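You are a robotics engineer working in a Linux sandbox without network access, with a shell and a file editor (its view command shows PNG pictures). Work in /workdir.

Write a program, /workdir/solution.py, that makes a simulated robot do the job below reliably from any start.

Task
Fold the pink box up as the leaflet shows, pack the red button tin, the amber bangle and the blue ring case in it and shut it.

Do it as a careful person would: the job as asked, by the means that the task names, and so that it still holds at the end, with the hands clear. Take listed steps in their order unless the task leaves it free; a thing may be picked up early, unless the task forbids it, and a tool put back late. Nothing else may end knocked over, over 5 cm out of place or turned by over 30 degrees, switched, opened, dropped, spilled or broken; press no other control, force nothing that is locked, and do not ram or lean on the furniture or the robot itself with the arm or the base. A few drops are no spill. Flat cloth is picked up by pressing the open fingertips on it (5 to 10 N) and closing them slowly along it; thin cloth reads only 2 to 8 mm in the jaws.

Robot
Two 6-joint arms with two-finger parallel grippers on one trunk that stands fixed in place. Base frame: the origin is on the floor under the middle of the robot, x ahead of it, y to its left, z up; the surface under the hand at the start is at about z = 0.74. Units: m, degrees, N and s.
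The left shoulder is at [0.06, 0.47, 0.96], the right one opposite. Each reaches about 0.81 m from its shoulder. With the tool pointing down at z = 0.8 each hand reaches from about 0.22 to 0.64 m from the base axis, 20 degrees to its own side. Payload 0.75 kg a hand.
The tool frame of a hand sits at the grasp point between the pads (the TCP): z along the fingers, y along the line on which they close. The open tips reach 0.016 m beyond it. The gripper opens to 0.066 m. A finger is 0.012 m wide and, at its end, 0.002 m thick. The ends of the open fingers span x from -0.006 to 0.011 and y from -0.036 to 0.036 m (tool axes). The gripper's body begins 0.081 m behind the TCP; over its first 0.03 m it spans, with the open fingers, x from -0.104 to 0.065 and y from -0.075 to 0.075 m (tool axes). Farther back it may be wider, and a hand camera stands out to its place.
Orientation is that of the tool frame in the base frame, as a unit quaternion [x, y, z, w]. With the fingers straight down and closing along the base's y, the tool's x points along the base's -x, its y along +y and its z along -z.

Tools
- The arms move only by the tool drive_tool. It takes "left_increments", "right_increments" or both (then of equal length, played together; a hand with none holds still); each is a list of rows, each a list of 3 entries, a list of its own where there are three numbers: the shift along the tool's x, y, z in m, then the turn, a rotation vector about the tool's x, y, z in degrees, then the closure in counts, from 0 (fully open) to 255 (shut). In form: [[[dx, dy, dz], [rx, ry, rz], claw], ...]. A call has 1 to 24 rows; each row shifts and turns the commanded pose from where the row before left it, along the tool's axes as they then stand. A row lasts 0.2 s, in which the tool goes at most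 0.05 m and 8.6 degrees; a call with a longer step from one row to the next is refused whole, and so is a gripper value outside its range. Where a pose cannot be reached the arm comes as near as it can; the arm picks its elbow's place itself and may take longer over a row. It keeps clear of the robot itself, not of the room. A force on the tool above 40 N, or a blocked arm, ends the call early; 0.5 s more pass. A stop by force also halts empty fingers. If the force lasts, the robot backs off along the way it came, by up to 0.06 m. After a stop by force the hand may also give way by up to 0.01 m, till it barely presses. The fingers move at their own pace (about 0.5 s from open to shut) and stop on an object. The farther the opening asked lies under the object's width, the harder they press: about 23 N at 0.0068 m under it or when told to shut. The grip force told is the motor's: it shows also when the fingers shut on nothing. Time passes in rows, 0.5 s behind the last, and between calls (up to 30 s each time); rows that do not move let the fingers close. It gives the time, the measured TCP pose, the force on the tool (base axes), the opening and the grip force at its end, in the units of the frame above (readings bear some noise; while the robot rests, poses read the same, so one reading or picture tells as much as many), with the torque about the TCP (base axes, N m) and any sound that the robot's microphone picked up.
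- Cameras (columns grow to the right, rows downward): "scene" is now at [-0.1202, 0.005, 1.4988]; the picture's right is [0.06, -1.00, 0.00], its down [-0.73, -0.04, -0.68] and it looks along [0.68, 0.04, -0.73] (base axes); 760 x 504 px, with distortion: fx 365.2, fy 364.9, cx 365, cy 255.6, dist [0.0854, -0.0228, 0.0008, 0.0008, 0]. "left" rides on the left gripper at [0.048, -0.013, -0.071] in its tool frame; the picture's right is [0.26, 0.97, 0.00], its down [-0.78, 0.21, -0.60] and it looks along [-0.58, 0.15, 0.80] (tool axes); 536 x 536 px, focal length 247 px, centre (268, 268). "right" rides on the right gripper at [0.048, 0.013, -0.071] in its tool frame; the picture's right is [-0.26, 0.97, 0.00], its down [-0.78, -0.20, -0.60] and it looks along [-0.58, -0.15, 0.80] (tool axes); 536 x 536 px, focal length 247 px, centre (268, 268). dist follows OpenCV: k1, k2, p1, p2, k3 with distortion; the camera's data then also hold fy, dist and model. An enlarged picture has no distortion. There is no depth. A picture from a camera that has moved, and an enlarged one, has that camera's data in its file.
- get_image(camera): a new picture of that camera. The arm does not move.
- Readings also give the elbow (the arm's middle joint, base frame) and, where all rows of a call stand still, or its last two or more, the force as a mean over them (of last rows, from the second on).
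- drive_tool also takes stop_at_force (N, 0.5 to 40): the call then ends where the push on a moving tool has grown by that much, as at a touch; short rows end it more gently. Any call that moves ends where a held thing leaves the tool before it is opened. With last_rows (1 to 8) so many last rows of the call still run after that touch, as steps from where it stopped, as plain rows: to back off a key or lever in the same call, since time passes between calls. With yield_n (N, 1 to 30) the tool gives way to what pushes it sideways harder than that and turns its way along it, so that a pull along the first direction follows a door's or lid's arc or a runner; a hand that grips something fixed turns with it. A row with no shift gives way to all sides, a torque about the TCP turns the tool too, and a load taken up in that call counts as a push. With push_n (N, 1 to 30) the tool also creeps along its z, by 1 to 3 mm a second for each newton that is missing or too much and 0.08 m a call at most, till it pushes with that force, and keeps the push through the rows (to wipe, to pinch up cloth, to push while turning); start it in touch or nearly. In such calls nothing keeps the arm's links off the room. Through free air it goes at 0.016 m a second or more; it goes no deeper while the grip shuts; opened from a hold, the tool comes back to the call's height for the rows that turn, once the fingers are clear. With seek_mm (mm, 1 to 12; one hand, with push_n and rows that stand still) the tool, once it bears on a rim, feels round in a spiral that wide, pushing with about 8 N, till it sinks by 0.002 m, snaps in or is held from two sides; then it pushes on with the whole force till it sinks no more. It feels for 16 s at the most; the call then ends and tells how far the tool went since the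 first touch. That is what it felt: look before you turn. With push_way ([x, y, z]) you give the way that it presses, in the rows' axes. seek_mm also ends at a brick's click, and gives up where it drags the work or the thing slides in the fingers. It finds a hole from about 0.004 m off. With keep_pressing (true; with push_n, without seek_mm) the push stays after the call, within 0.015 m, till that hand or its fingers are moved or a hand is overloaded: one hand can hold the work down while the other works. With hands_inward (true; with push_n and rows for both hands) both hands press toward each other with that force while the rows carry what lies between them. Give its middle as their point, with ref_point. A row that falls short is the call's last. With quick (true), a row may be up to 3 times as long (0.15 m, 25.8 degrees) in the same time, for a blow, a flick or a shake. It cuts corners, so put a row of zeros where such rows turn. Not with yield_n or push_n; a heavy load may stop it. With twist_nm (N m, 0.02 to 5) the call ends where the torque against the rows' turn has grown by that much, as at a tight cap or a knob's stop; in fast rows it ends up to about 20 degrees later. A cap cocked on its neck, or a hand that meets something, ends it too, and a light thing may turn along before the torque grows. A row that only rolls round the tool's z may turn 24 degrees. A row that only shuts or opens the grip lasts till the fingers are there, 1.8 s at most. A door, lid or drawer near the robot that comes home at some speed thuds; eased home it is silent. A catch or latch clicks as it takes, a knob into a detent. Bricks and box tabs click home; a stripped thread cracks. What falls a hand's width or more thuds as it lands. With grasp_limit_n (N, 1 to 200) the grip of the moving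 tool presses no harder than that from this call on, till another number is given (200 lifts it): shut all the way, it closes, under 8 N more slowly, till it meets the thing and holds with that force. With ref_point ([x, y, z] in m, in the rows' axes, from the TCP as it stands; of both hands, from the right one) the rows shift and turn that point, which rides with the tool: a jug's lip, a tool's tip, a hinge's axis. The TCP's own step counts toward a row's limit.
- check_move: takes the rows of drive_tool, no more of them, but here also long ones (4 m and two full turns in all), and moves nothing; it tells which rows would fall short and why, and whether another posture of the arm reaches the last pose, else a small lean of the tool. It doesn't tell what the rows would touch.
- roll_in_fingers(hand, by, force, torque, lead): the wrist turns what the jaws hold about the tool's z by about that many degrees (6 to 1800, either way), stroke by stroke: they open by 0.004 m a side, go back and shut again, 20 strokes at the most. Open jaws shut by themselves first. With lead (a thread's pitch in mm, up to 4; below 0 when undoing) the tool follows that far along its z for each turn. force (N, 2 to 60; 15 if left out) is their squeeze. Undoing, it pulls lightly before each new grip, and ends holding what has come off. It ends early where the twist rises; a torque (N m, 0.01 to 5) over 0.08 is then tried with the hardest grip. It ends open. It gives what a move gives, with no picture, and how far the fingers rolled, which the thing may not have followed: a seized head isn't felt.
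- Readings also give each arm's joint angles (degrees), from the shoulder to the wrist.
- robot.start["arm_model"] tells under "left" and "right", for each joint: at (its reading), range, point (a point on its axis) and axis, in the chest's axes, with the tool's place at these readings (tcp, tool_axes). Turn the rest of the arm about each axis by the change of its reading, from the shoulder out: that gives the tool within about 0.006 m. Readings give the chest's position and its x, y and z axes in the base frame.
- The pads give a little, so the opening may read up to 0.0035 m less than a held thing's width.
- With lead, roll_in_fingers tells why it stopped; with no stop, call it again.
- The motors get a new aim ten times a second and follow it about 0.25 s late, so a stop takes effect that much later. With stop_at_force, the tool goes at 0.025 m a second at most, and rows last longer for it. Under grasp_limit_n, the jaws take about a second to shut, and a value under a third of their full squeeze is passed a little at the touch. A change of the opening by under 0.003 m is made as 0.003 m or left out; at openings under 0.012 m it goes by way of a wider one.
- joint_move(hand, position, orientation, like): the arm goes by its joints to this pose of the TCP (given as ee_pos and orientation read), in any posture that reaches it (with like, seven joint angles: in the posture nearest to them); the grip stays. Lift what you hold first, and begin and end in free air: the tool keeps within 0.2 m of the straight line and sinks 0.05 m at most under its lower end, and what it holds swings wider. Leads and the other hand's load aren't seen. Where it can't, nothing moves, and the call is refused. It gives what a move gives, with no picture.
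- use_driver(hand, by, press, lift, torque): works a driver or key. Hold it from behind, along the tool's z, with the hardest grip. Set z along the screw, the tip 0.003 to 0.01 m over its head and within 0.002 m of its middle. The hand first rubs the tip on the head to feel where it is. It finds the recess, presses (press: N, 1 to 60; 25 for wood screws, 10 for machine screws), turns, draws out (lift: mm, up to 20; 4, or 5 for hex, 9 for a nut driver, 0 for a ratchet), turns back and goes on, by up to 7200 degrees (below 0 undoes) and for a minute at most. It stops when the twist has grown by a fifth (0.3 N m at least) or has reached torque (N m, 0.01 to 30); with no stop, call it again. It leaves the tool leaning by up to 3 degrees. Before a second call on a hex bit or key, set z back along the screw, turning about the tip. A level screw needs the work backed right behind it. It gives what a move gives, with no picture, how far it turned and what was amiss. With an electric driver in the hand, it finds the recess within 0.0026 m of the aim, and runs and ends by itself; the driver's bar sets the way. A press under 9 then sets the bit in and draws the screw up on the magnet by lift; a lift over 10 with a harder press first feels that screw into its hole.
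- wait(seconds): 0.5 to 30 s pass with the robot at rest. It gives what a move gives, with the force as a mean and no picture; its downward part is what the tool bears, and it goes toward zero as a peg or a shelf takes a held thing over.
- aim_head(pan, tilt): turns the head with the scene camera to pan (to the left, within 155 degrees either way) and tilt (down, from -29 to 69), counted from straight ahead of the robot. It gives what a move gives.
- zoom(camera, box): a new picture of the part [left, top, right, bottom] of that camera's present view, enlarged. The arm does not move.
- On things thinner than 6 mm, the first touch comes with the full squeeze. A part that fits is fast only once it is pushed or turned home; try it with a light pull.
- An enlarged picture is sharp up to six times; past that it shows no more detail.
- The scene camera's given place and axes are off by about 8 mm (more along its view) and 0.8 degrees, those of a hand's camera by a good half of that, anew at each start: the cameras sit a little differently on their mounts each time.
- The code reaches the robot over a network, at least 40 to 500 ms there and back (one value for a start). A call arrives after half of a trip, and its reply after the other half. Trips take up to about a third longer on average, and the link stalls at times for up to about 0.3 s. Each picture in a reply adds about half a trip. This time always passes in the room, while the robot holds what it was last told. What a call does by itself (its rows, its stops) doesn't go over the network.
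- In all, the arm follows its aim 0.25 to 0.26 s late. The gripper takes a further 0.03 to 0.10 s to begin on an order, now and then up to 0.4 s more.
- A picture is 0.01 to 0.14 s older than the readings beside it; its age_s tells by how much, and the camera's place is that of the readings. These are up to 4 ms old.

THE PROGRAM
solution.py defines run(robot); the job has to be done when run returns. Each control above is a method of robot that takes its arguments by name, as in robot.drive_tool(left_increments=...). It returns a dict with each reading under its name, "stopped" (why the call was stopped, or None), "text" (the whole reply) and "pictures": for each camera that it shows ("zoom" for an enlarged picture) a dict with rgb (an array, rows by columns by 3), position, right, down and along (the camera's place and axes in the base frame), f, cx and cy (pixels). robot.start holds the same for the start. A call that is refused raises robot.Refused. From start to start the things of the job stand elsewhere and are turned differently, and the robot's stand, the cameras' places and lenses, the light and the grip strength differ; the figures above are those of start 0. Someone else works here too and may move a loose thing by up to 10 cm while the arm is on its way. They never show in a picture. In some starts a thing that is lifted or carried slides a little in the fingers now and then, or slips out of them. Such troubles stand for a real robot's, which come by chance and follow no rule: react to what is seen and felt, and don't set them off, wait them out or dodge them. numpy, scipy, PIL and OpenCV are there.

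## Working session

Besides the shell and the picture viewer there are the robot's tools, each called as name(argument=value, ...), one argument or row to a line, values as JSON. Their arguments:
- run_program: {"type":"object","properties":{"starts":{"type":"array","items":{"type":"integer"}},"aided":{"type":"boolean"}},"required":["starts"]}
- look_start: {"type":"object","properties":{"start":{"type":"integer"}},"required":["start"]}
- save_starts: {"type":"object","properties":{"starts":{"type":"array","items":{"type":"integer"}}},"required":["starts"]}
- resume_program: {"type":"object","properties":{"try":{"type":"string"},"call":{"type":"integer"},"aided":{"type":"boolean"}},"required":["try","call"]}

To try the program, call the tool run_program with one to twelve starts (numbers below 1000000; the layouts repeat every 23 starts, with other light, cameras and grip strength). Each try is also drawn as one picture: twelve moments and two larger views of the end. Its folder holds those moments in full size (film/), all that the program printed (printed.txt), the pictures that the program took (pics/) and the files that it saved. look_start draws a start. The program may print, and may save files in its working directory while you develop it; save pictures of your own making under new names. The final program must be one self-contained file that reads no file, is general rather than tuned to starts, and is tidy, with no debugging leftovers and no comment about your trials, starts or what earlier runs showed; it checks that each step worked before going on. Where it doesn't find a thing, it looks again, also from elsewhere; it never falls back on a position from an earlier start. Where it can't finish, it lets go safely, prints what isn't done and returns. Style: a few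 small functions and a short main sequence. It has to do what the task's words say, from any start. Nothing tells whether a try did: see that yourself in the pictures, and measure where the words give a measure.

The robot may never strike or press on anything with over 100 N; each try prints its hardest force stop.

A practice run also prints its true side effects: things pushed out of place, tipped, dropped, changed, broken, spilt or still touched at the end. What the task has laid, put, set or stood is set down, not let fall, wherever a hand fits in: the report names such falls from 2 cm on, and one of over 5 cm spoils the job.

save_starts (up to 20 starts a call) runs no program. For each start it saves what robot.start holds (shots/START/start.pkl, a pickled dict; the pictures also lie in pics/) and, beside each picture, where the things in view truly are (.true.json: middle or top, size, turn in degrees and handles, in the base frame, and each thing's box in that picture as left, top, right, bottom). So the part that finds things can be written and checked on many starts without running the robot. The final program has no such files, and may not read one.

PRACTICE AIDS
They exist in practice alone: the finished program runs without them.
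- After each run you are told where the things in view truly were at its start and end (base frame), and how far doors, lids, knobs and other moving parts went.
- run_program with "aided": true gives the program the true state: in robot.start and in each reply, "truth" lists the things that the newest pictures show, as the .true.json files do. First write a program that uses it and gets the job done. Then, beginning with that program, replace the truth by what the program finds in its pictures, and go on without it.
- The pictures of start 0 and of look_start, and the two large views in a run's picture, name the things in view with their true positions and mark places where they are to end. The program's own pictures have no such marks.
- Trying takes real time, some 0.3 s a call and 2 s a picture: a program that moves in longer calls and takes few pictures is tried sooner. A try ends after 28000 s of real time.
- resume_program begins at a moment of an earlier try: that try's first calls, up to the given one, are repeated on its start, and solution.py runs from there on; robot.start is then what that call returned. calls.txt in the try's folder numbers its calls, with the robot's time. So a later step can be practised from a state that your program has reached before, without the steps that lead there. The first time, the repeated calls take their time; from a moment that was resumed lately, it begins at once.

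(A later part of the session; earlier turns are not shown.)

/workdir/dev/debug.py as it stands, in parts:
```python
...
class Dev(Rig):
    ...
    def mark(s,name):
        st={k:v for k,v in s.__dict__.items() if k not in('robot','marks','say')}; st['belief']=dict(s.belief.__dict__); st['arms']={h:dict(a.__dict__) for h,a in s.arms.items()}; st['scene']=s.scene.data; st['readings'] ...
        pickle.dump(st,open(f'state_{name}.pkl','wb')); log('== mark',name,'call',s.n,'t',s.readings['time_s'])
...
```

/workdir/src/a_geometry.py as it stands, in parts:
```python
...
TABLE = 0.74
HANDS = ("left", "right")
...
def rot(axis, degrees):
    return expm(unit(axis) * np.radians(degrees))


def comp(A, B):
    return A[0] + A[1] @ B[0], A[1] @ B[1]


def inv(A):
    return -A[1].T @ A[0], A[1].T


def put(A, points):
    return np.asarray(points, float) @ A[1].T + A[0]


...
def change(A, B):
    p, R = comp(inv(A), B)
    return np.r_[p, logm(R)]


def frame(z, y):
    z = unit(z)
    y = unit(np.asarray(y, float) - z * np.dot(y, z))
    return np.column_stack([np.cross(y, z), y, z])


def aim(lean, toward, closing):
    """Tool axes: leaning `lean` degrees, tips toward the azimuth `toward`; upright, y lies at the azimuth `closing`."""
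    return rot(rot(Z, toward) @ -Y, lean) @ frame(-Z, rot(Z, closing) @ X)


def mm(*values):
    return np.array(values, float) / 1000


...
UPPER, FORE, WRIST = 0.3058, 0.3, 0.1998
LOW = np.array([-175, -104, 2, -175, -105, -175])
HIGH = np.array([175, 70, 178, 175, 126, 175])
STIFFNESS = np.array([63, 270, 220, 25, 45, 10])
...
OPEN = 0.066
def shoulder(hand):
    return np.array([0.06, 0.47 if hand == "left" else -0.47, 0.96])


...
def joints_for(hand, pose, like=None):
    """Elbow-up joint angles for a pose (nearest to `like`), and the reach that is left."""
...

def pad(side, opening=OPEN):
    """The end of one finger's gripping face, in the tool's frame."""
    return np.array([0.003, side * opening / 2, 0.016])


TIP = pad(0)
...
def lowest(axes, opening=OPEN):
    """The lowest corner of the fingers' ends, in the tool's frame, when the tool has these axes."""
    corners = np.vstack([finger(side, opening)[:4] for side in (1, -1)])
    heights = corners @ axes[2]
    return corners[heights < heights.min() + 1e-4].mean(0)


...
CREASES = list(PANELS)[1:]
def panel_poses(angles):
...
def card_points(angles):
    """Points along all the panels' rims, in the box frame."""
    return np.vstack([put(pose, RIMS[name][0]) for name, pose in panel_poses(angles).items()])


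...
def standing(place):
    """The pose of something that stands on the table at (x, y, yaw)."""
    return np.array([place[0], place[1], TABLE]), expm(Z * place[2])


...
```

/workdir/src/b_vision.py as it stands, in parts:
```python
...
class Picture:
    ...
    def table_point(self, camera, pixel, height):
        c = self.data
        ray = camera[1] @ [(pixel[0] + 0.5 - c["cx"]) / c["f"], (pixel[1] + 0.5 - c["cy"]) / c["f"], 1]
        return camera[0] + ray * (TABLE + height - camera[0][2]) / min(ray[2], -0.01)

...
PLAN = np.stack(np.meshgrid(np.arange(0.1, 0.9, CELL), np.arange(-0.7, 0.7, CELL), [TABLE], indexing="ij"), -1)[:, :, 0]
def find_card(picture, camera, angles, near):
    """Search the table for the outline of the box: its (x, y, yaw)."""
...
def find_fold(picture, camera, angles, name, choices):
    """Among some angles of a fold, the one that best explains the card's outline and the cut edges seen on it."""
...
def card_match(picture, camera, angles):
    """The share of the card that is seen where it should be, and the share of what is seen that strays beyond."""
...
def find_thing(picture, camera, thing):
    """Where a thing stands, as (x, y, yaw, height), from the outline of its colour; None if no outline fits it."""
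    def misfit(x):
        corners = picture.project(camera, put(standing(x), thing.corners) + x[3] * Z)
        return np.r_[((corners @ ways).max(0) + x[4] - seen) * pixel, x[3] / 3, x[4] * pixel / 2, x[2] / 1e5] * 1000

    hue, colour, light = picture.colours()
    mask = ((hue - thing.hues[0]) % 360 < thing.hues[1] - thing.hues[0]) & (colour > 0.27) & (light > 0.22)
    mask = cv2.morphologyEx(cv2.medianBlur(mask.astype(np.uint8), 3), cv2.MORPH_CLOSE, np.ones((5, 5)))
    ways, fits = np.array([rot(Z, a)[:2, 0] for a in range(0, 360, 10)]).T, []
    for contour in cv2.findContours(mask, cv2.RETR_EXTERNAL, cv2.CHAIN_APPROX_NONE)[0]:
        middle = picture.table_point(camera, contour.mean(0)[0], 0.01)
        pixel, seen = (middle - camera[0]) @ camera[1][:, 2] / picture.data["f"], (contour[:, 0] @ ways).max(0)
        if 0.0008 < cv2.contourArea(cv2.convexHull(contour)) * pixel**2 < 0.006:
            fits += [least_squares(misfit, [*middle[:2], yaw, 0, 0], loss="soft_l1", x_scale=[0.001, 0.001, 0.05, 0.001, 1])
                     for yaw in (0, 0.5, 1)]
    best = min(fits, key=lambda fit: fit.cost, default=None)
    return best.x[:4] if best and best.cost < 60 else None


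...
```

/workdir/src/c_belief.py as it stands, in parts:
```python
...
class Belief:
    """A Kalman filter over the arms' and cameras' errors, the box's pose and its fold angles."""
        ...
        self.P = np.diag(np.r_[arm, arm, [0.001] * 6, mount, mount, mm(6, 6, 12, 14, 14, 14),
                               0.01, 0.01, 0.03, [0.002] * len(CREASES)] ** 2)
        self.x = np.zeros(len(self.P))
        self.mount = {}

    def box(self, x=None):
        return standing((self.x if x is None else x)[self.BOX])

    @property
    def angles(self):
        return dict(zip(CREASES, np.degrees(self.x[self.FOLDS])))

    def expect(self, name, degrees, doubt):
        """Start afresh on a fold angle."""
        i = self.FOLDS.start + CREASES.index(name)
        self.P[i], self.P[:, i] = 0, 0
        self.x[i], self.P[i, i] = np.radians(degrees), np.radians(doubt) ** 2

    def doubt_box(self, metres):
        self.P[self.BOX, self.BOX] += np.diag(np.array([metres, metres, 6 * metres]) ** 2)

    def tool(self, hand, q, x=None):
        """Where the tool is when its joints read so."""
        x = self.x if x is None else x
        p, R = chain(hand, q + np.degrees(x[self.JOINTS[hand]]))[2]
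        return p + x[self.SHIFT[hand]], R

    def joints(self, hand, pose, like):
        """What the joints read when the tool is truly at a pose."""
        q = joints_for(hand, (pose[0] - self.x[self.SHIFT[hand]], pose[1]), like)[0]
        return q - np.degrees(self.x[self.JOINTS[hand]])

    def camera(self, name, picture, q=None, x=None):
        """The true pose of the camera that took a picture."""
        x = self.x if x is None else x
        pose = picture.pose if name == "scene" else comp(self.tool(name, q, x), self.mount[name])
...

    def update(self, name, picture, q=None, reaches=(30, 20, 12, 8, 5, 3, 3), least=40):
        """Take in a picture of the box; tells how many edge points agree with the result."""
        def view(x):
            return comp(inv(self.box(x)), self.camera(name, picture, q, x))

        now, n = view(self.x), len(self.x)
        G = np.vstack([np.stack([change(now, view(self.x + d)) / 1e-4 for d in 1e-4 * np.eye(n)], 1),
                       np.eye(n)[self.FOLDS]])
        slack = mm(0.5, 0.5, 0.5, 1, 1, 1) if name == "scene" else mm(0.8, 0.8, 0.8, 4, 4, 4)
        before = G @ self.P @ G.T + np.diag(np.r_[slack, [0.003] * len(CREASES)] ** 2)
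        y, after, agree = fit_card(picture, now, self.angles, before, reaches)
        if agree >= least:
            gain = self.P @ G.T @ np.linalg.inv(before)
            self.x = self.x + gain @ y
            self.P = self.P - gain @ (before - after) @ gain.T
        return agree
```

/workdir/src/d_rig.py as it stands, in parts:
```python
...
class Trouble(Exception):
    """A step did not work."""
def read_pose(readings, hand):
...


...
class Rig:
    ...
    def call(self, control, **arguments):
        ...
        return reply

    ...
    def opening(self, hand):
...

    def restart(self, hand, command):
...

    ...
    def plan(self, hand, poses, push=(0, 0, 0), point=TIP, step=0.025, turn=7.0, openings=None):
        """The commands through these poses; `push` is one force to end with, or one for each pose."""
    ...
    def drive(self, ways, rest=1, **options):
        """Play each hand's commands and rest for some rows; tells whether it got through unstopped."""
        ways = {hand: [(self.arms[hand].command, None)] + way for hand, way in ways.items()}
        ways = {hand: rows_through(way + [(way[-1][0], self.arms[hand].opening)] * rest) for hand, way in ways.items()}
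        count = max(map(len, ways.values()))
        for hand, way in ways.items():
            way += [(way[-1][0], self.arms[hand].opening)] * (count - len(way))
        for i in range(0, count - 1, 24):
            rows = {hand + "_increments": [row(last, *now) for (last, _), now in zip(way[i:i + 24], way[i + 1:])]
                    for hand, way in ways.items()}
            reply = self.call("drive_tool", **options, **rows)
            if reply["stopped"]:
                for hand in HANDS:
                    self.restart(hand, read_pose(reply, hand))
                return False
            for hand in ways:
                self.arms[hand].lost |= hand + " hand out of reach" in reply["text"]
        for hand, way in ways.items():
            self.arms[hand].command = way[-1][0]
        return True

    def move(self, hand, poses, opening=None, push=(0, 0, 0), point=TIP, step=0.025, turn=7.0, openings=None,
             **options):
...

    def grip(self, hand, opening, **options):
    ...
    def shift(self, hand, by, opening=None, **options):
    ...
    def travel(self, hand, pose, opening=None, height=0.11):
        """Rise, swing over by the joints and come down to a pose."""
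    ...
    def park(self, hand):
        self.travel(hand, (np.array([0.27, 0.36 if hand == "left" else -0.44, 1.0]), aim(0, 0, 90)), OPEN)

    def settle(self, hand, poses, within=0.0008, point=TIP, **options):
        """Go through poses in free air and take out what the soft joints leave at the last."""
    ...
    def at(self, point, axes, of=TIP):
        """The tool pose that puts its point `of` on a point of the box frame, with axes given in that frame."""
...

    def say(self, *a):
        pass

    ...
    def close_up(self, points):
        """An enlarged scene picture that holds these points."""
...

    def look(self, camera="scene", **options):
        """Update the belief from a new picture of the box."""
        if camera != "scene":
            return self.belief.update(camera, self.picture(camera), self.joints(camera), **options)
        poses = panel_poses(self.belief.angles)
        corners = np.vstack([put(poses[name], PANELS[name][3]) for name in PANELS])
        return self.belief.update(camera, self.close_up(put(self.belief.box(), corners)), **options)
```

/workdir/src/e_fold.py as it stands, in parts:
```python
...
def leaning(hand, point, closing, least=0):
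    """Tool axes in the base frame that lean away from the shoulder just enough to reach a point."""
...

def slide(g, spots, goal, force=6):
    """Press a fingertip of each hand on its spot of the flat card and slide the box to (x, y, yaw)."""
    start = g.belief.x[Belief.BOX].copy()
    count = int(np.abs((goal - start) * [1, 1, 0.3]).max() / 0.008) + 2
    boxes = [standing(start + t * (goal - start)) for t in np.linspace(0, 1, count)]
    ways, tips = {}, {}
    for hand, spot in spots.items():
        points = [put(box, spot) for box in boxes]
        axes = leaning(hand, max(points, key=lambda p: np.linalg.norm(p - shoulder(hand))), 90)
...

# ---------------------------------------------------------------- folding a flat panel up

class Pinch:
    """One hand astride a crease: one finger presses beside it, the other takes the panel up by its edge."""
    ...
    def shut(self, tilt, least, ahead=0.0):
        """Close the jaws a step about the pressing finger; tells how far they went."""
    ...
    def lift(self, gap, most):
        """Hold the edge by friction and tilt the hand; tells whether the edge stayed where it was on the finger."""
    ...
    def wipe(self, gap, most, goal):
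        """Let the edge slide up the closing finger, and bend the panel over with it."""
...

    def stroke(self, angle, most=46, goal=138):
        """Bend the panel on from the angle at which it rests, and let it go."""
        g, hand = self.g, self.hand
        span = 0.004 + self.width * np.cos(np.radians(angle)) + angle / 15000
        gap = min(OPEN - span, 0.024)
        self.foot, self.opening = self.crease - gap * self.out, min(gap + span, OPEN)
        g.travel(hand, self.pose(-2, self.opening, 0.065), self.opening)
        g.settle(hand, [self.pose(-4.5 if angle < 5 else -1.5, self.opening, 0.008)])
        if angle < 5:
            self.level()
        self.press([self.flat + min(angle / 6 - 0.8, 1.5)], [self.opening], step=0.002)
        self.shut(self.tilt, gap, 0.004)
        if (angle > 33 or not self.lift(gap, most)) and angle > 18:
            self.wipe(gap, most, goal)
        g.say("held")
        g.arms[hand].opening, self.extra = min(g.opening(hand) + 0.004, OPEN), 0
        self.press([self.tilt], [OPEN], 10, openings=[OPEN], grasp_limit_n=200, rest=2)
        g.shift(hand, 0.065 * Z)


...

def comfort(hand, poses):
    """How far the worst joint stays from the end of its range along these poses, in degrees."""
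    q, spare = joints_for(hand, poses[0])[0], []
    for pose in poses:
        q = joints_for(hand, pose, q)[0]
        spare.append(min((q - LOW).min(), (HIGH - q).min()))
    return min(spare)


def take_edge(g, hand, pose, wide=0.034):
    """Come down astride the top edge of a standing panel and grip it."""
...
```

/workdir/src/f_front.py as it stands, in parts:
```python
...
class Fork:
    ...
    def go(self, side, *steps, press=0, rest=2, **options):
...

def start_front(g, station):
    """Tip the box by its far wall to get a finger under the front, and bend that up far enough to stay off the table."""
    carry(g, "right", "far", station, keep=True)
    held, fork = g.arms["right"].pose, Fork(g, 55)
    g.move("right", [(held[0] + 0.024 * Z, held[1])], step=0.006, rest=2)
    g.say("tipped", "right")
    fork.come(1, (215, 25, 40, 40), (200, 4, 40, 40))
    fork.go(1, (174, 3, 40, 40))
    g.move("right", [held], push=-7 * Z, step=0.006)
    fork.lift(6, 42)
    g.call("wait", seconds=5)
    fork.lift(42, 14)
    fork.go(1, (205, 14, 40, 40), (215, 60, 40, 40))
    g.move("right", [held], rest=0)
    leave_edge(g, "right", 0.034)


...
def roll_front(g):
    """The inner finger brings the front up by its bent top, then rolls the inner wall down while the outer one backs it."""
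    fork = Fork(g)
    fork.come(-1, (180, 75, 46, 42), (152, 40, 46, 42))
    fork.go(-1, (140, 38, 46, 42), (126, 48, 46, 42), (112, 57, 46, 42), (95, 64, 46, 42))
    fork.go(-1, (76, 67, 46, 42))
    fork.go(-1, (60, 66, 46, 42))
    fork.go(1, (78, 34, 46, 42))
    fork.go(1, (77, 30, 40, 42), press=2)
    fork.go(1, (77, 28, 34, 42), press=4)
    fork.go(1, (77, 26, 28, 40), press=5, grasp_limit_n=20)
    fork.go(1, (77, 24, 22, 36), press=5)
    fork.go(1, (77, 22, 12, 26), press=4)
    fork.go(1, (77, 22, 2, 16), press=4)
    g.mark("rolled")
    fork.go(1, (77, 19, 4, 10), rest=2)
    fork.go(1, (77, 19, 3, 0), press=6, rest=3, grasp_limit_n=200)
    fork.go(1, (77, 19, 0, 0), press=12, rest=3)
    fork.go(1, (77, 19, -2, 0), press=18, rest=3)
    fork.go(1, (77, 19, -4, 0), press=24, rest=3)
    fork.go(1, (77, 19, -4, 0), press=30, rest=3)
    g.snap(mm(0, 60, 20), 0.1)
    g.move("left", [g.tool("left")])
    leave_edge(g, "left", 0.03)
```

View /workdir/pics/m.png

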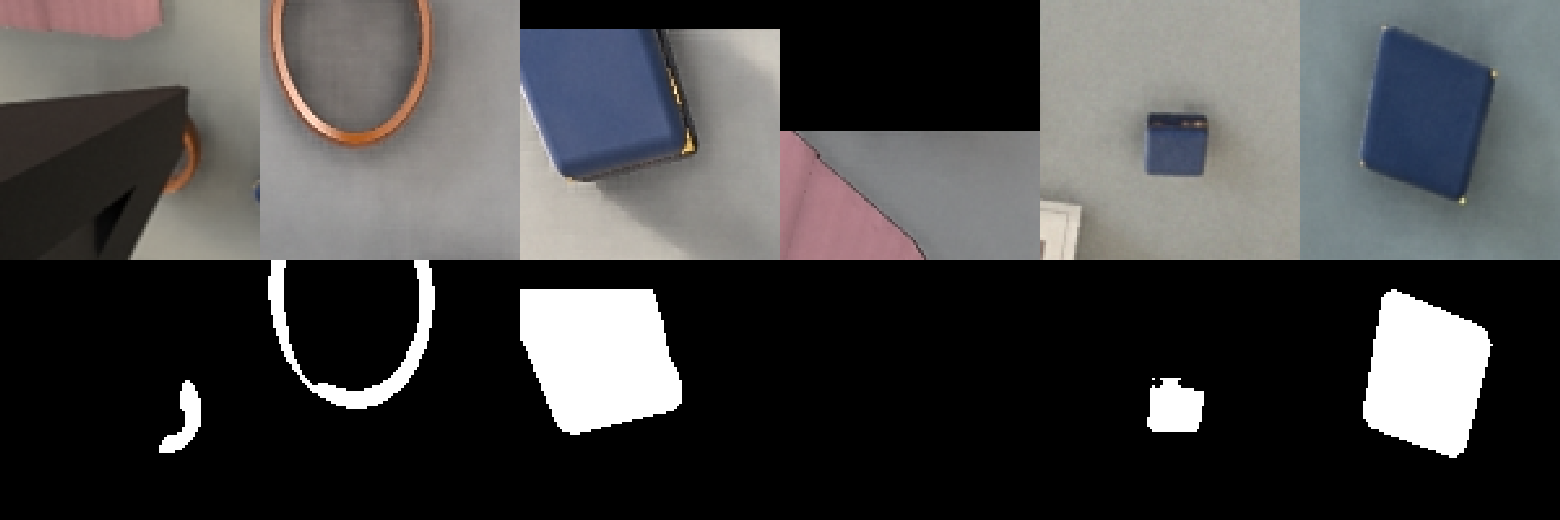

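```bash
cd /workdir && python3 - <<'E'
s=open('src/b_vision.py').read()
a=s.index('    mask = cv2.morphologyEx(cv2.medianBlur'); b=s.index('    best = min(fits')
s=s[:a]+'''    mask = cv2.medianBlur(mask.astype(np.uint8), 3)
    ways, fits = np.array([rot(Z, a)[:2, 0] for a in range(0, 360, 10)]).T, []
    patches = cv2.connectedComponents(cv2.dilate(mask, np.ones((9, 9))))[1] * mask
    for patch in np.flatnonzero(np.bincount(patches.ravel())[1:] > 40) + 1:
        hull = cv2.convexHull(np.argwhere(patches.T == patch).astype(np.int32))[:, 0]
        middle = picture.table_point(camera, hull.mean(0), 0.01)
        pixel, seen = (middle - camera[0]) @ camera[1][:, 2] / picture.data["f"], (hull @ ways).max(0)
        if 0.0008 < cv2.contourArea(hull) * pixel**2 < 0.006:
            fits += [least_squares(misfit, [*middle[:2], yaw, 0, 0], loss="soft_l1", x_scale=mm(1, 1, 50, 1, 1000))
                     for yaw in (0, 0.5, 1)]
'''+s[b:]
open('src/b_vision.py','w').write(s)

s=open('src/a_geometry.py').read()
s=s.replace('''def pad(side, opening=OPEN):''','''def comfort(hand, poses):
    """How far the arm stays from the ends of its joints' ranges and of its reach along these poses, in degrees or mm."""
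    q, spare = joints_for(hand, poses[0])[0], []
    for pose in poses:
        q, reach = joints_for(hand, pose, q)
        spare.append(min((q - LOW).min(), (HIGH - q).min(), 1000 * reach - 5))
    return min(spare)


def pad(side, opening=OPEN):''').replace("LOW = np.array([-175, -104, 2, -175, -105, -175])","LOW = np.array([-175, -104, 2, -125, 10, -175])").replace("HIGH = np.array([175, 70, 178, 175, 126, 175])","HIGH = np.array([175, 70, 178, 125, 126, 175])")
open('src/a_geometry.py','w').write(s)

s=open('src/c_belief.py').read()
s=s.replace('''    def doubt_box(self, metres):''','''    @property
    def place(self):
        return self.x[self.BOX].copy()

    def trust_scene(self):
        """From now on take the scene camera's pose as known."""
        self.P[self.CAMERA["scene"]], self.P[:, self.CAMERA["scene"]] = 0, 0

    def doubt_box(self, metres):''').replace('''        self.P[self.BOX, self.BOX] += np.diag''','''        self.P[self.BOX, self.BOX] += np.diag''')
s=s.replace('''    def update(self, name''','''    def view(self, name, picture, q=None, x=None):
        """The same in the box frame."""
        return comp(inv(self.box(x)), self.camera(name, picture, q, x))

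    def update(self, name''').replace('''        def view(x):
            return comp(inv(self.box(x)), self.camera(name, picture, q, x))

        now, n = view(self.x), len(self.x)
        G = np.vstack([np.stack([change(now, view(self.x + d)) / 1e-4 for d in 1e-4 * np.eye(n)], 1),
                       np.eye(n)[self.FOLDS]])''','''        now, steps = self.view(name, picture, q), np.eye(len(self.x))
        G = np.stack([change(now, self.view(name, picture, q, self.x + 1e-4 * d)) / 1e-4 for d in steps], 1)
        G = np.vstack([G, steps[self.FOLDS]])''')
open('src/c_belief.py','w').write(s)

s=open('src/d_rig.py').read()
s=s.replace('''            if reply["stopped"]:
                for hand in HANDS:
                    self.restart(hand, read_pose(reply, hand))
                return False
''','''            if reply["stopped"]:
                for hand in HANDS:
                    self.restart(hand, read_pose(reply, hand))
                    self.arms[hand].lost = True
                if "left the tool" in reply["stopped"]:
                    return False
                raise Trouble("an arm met something")
''').replace('''tells whether it got through unstopped''','''tells whether a held thing stayed in the fingers''')
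s=s.replace('''        self.travel(hand, (np.array([0.27, 0.36 if hand == "left" else -0.44, 1.0]), aim(0, 0, 90)), OPEN)
''','''        pose = np.array([0.27, 0.36 if hand == "left" else -0.44, 1.0]), aim(0, 0, 90)
        if np.linalg.norm(change(self.arms[hand].pose, pose)) > 0.001:
            self.travel(hand, pose, OPEN)

    def withdraw(self):
        """Let go of everything and take both hands away."""
        for hand, arm in self.arms.items():
            if arm.pose[0][2] < TABLE + 0.2:
                self.move(hand, [self.tool(hand)], min(self.opening(hand) + 0.012, OPEN), grasp_limit_n=200, rest=3)
                self.shift(hand, -0.07 * arm.pose[1][:, 2])
        for hand in HANDS:
            self.park(hand)
''')
a=s.index('    def look(self')
s=s[:a]+'''    def wide_view(self):
        return self.close_up(PLAN[::25, ::25].reshape(-1, 3))

    def look(self, hand):
        """Update the belief from a hand camera's picture of the box."""
        return self.belief.update(hand, self.picture(hand), self.joints(hand), (50, 40, 30, 20, 12, 8, 5, 3, 3))

    def measure(self, folds):
        """Fit the box, and the folds given with their ranges, to a scene picture; tells whether it matches."""
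        belief = self.belief
        swept = np.vstack([card_points({**belief.angles, **{name: ends[i] for name, ends in folds.items()}}) for i in (0, 1)])
        picture = self.close_up(put(belief.box(), swept))
        belief.doubt_box(0.01)
        for step, doubt in ((4, 6), (2, 2)):
            for name, (low, high) in folds.items():
                choices = np.arange(low, high + 1, step)
                belief.expect(name, find_fold(picture, belief.view("scene", picture), belief.angles, name, choices), doubt)
            agree = belief.update("scene", picture, reaches=(40, 30, 20, 12, 8, 5, 3, 3))
        seen, stray = card_match(picture, belief.view("scene", picture), belief.angles)
        self.say(f"measured {agree} {seen:.2f} {stray:.3f}", picture=picture)
        return agree >= 60 and seen > 0.5 and stray < 0.04

    def search(self):
        picture = self.wide_view()
        for _ in range(2):
            self.belief.x[Belief.BOX] = find_card(picture, self.belief.camera("scene", picture), self.belief.angles,
                                                  self.belief.place[:2])

    def survey(self, folds=None):
        """With both hands out of the way, see where the box is and how some of its folds stand."""
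        for hand in HANDS:
            self.park(hand)
        for _ in range(3):
            if self.measure(folds or {}):
                return self.belief.angles
            self.search()
        raise Trouble("the box is not to be seen as it should be")

    def repeat(self, action, worked, failure, tries=3):
        """Do something until a check shows that it has worked."""
        for _ in range(tries):
            try:
                action()
            except Trouble as trouble:
                self.say(f"TROUBLE {trouble}")
                self.withdraw()
            if worked():
                return
        raise Trouble(failure)
'''
s=s.replace('''    def say(self, *a):''','''    def say(self, *a, **k):''')
open('src/d_rig.py','w').write(s)

s=open('src/e_fold.py').read()
a=s.index('def slide('); b=s.index('# ---------------------------------------------------------------- folding a flat')
s=s[:a]+'''def slide(g, goal, force=12):
    """Press a fingertip of each hand on the flat card and slide the box to (x, y, yaw)."""
    start = g.belief.place
    count = int(np.abs((goal - start) * [1, 1, 0.3]).max() / 0.008) + 2
    boxes = [standing(start + t * (goal - start)) for t in np.linspace(0, 1, count)]
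    ways, tips = {}, {}
    for hand, along in zip(HANDS, (155, -155)):
        spot = min((mm(across, along, 2) for across in (0, -55, 55)),
                   key=lambda spot: max(abs(put(box, spot)[0] - 0.37) for box in boxes))
        points = [put(box, spot) for box in boxes]
        axes = leaning(hand, max(points, key=lambda p: np.linalg.norm(p - shoulder(hand))), 90)
        tips[hand] = lowest(axes, 0)
        ways[hand] = [(p - axes @ tips[hand], axes) for p in points]
        g.travel(hand, (ways[hand][0][0] + 0.008 * Z, axes), 0)
    g.drive({hand: g.plan(hand, way[:1], -force * Z, tips[hand]) for hand, way in ways.items()})
    plans = {}
    for hand, way in ways.items():
        g.say("pressed", hand, tips[hand])
        d, level = way[-1][0] - way[0][0], (put(g.tool(hand), tips[hand])[2] - TABLE - 0.002) * Z
        push = force * (0.3 * d / max(np.linalg.norm(d), 0.005) - Z)
        plans[hand] = g.plan(hand, [(p + level, R) for p, R in way], push, tips[hand])
    g.drive(plans, rest=2)
    for hand in HANDS:
        g.say("slid", hand, tips[hand])
    g.drive({hand: g.plan(hand, [g.tool(hand), (g.tool(hand)[0] + 0.03 * Z, g.tool(hand)[1])]) for hand in HANDS})
    g.belief.x[Belief.BOX] = goal


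def take_edge(g, hand, pose, wide=0.034):
    """Come down astride the top edge of a standing panel and grip it."""
    g.travel(hand, (pose[0] - 0.035 * pose[1][:, 2], pose[1]), wide, height=0.09)
    g.settle(hand, [pose], within=0.002)
    g.grip(hand, 0, grasp_limit_n=15, rest=6)


def leave_edge(g, hand, wide=0.02):
    g.grip(hand, wide, grasp_limit_n=200, rest=2)
    g.shift(hand, -0.04 * g.arms[hand].pose[1][:, 2])


def carry(g, wall, goal):
    """Grip a standing side wall with the right hand and slide the box to (x, y, yaw) by it."""
    top = put(panel_poses(g.belief.angles)[wall], mm(118 if wall == "far" else -118, 0, 0))
    start = g.belief.place
    boxes = [standing(start + t * (goal - start)) for t in np.linspace(0, 1, 5)]
    grips = [aim(lean, 90, closing) for lean in (0, 15, 30) for closing in (180, 0)]
    way = max(([comp(box, (top - axes @ TIP, axes)) for box in boxes] for axes in grips),
              key=lambda way: min(comfort("right", way), 10))
    take_edge(g, "right", way[0])
    g.settle("right", way[1:], within=0.002, step=0.012, turn=3)
    g.belief.x[Belief.BOX] = goal


def bring(g, x, y):
    """Bring the box to a place, square to the robot."""
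    def there():
        off = g.belief.place - goal
        return np.hypot(off[0], off[1]) < 0.012 and abs(off[2]) < np.radians(4)

    def shove():
        walls = [wall for wall in ("near", "far") if g.belief.angles[wall] > 62]
        if walls:
            carry(g, walls[-1] if min(x, g.belief.place[0]) < 0.335 else walls[0], goal)
            leave_edge(g, "right", 0.034)
        else:
            slide(g, goal)

    goal = np.array([x, y, 0.0])
    if not there():
        g.repeat(shove, lambda: g.survey() and there(), "the box does not slide", tries=6)


def hold(g, hand, spot, axes, force=12):
    """Press the card down with the shut fingers, and stay."""
    tip = lowest(axes, 0)
    g.travel(hand, g.at(spot + 0.008 * Z, axes, tip), 0)
    g.move(hand, [g.at(spot, axes, tip)], push=-force * Z, point=tip, step=0.003)
    g.say("hold", hand, tip)


def let_go(g, hand, rise=0.07):
    g.move(hand, [g.tool(hand)], rest=0)
    g.shift(hand, rise * Z)


'''+s[b:]
a=s.index('    def stroke(')
s=s[:a]+'''    def stroke(self, angle, goal):
        """Bend the panel on from the angle at which it rests, and let it go."""
        g, hand = self.g, self.hand
        span = 0.004 + self.width * np.cos(np.radians(angle)) + angle / 15000
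        gap = min(OPEN - span, 0.024)
        self.foot, self.opening = self.crease - gap * self.out, min(gap + span, OPEN)
        g.travel(hand, self.pose(-2, self.opening, 0.065), self.opening)
        g.settle(hand, [self.pose(-4.5 if angle < 5 else -1.5, self.opening, 0.008)])
        if angle < 5:
            self.level()
        self.press([self.flat + min(angle / 6 - 0.8, 1.5)], [self.opening], step=0.002)
        self.shut(self.tilt, gap, 0.004)
        if (angle > 33 or not self.lift(gap, 46)) and angle > 18:
            self.wipe(gap, min(goal - 90, 46), goal)
        g.say("held")
        g.arms[hand].opening, self.extra = min(g.opening(hand) + 0.004, OPEN), 0
        self.press([self.tilt], [OPEN], 10, openings=[OPEN], grasp_limit_n=200, rest=2)
        g.shift(hand, 0.065 * Z)


def fold_up(g, name, place, along, width, side, goal, least):
    """Bend a panel up to `goal`, stroke by stroke, until it rests at `least` degrees or more."""
    def stroke():
        bring(g, *place)
        Pinch(g, "right", name, along, width, side).stroke(max(g.belief.angles[name], 0), goal)

    g.repeat(stroke, lambda: g.survey({name: (0, 110)})[name] >= least, f"the {name} panel does not stay up", tries=7)


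def fold_side_walls(g):
    fold_up(g, "far", (0.34, -0.15), -0.02, 0.052, -1, 138, 72)
    fold_up(g, "near", (0.39, -0.15), -0.02, 0.052, 1, 138, 72)


def fold_wings_and_flap(g):
    """The wings have to stand square to go in; the flap has to spring out, so that it holds the lid shut."""
    fold_up(g, "near wing", (0.395, -0.01), -0.214, 0.0443, 1, 160, 83)
    fold_up(g, "far wing", (0.35, -0.01), -0.214, 0.0443, -1, 160, 83)
    fold_up(g, "flap", (0.35, -0.01), 0, 0.0443, -1, 108, 45)


# ---------------------------------------------------------------- ears


def fold_ear(g, wall, end, goal=150, radius=0.036):
    """Grip the ear by its top edge, turn it well past square about its crease and let it come back."""
    s, e = (1 if wall == "far" else -1), (1 if end == "front" else -1)
    name = f"{wall} {end} ear"

    def pose(angle, flip):
        way = rot(Z, s * e * angle) @ (e * Y)
        return g.at(mm(s * 86.3, e * 72.7, 36) + radius * way, frame(-Z, flip * np.cross(Z, way)))

    turns = np.linspace(g.belief.angles[name], goal, 12)
    flip = max((1, -1), key=lambda flip: comfort("right", [pose(angle, flip) for angle in turns]))
    first = pose(turns[0], flip)
    spot = put(panel_poses(g.belief.angles)[name], mm(s * 124, e * 72.7, 0) + e * radius * Y)
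    take_edge(g, "right", g.at(spot * [1, 1, 0] + 0.036 * Z, g.belief.box()[1].T @ first[1]))
    g.say("gripped", "right")
    g.move("right", [pose(angle, flip) for angle in turns], rest=2)
    g.say("turned", "right")
    g.call("wait", seconds=5)
    g.move("right", [pose(angle, flip) for angle in np.linspace(goal, 85, 5)], rest=0)
    leave_edge(g, "right")
    g.belief.expect(name, 85, 5)


def fold_ears(g, wall, x):
    """Fold both ears of a side wall while the left hand holds the blank down."""
    def open_ends(angles):
        return [end for end in ("back", "front") if angles[f"{wall} {end} ear"] < 72]

    def fold():
        bring(g, x, -0.15)
        hold(g, "left", mm(-58 * s, 167, 2), aim(30, -82 + 13 * s, 150))
        for end in open_ends(g.belief.angles):
            fold_ear(g, wall, end)
        let_go(g, "left")

    s = 1 if wall == "far" else -1
    folds = {f"{wall} back ear": (0, 110), f"{wall} front ear": (0, 110), wall: (66, 100)}
    g.repeat(fold, lambda: not open_ends(g.survey(folds)), f"the {wall} ears do not stay in")


def fold_all_ears(g):
    fold_ears(g, "near", 0.385)
    fold_ears(g, "far", 0.33)
'''
open('src/e_fold.py','w').write(s)

s=open('src/f_front.py').read()
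s=s.replace('''def start_front(g, station):''','''def start_front(g):''').replace('carry(g, "right", "far", station, keep=True)','carry(g, "far", np.array([0.32, -0.115, 0]))')
s=s.replace('''    g.mark("rolled")
''','')
a=s.index('    fork.go(1, (77, 19, 4, 10), rest=2)')
s=s[:a]+'''    fork.go(1, (77, 19, 4, 10))
    for lean, press in ((3, 6), (0, 12), (-2, 18), (-4, 24), (-4, 30), (-5, 34), (-6, 38)):
        fork.go(1, (77, 19, lean, 0), press=press, rest=3, grasp_limit_n=200)
        if g.clicks >= 2:
            break
    g.move("left", [g.tool("left")])
    leave_edge(g, "left", 0.03)


def fold_front(g):
    """Fold the front wall up and roll its inner half over the ears until both tabs click."""
    def backed(action):
        hold(g, "right", mm(0, -46, 2), aim(35, 90, 90), 15)
        action(g)
        let_go(g, "right")

    def locked():
        if g.clicks >= 2:
            for name, angle in (("front", 89.5), ("top", 82), ("inner", 97.5), ("far", 90), ("near", 90)):
                g.belief.expect(name, angle, 0.5)
            return g.survey({ear: (80, 100) for ear in CREASES if ear.endswith("back ear")})
        g.survey(folds)

    folds = {"front": (0, 90), "top": (0, 90), "inner": (0, 90)}
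    g.repeat(lambda: start_front(g), lambda: g.survey({"front": (0, 60)})["front"] > 7, "the front does not come up")
    g.mark("started")
    g.repeat(lambda: backed(crease_top), lambda: g.survey({"front": (0, 90), "top": (0, 90)})["top"] > 30,
             "the front's top does not bend")
    g.mark("creased")
    g.clicks = 0
    g.repeat(lambda: backed(roll_front), locked, "the front's tabs do not click home")
'''
open('src/f_front.py','w').write(s)
E
grep -h -B1 -A1 "click" runs/050_start5/log.txt | head; grep -h -A12 "creased\|started" runs/047_start5/log.txt | cut -c1-150 | head -40
```

```text
315 fork    l [ 3.9 76.2 22.2] F[-2.  4. 24.] op7/26 inner=100 top=80 box[-3  1  1]1 
   TEXT 316 heard: click, click
316 fork    l [ 4.1 76.6 18.8] F[-0. -0. 27.] op7/25 inner=98 top=83 box[-3  1  1]1 
== mark started call 280 t 699.5
286 fork    l [ 5.3 81.1 94.7] F[-4.  7. -1.] op40/0 inner=4.6 top=5.4 nFE=88 front=83 fFE=88 far=81 box[-4  1  1]0 
288 fork    l [ 4.  95.2 59.3] F[ 2. -2. -2.] op43/0 nFE=85 front=51 fFE=85 box[-4  1  1]0 
289 fork    l [  5.1 106.8  28.3] F[ 2. -3.  0.] op40/0 inner=4.7 top=5.1 front=41 box[-4  1  1]0 
290 fork    l [  5.6 119.2   1.4] F[ 1.  1. 11.] op35/2 inner=14 top=46 box[-4  1  1]0 
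291 fork    l [  5.9 120.8   1.3] F[-4.  9. 15.] op20/0 inner=14 top=62 box[-4  1  1]0 
292 fork    l [  5.8 120.6   1.3] F[-6. 12. 16.] op12/0 inner=10 top=88 box[-4  1  1]0 
294 fork    l [  5.3 118.2   1.4] F[ 3. -4. -0.] op50/0 top=50 box[-4  1  1]0 
295 fork    l [  3.9  99.4 104.2] F[ 2. -1. -2.] op63/0 front=11 box[-4  1  1]0 
296 see      box[-4  1  1]0 
== mark creased call 296 t 755.4
302 fork    l [ 4.4 81.7 43.2] F[0. 3. 1.] op64/1 nFE=88 front=83 fFE=88 box[-3  1  1]0 
303 fork    l [ 4.6 81.8 43.2] F[-3.  6. 10.] op62/32 top=52 nFE=88 front=82 box[-3  1  1]0 
304 fork    l [ 4.7 85.8 42.3] F[-5. 10.  8.] op60/27 inner=3.5 top=62 nFE=86 front=77 fFE=87 box[-3  1  1]0 
305 fork    l [ 4.8 81.6 43.2] F[-6. 11. 13.] op61/28 top=60 nFE=91 front=82 fFE=89 box[-3  1  1]0 
306 fork    l [ 4.8 80.8 43. ] F[-7. 12. 21.] op60/27 inner=5.4 nFE=94 front=83 fFE=92 box[-3  1  1]0 
307 fork    l [ 4.6 86.7 25.4] F[-4.  6. 10.] op54/20 near=90 inner=30 top=81 nFE=95 front=66 fFE=91 far=90 box[-3  1  1]0 
308 fork    l [ 4.2 84.4 26.2] F[-1.  2.  5.] op48/18 near=91 inner=92 top=27 front=73 box[-3  1  1]0 
309 fork    l [ 4.3 86.1 26. ] F[-1.  1.  5.] op46/18 inner=103 top=16 nFE=93 front=75 fFE=89 box[-3  1  1]0 
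310 fork    l [ 1.2 88.2 25.8] F[  4. -12.   0.] op46/17 nFE=90 box[-5  3  1]1 
311 fork    l [-1.1 90.4 25.7] F[  5. -12.   0.] op46/18  box[-7  5  1]1 
314 see     near=90 inner=112 top=5.6 nFE=88 back=11 front=66 box[-9 11 16]2 11
318 see     near=80 inner=66 top=21 nFE=85 front=46 fFE=85 far=82 box[ 2 -9  1]-2 
```

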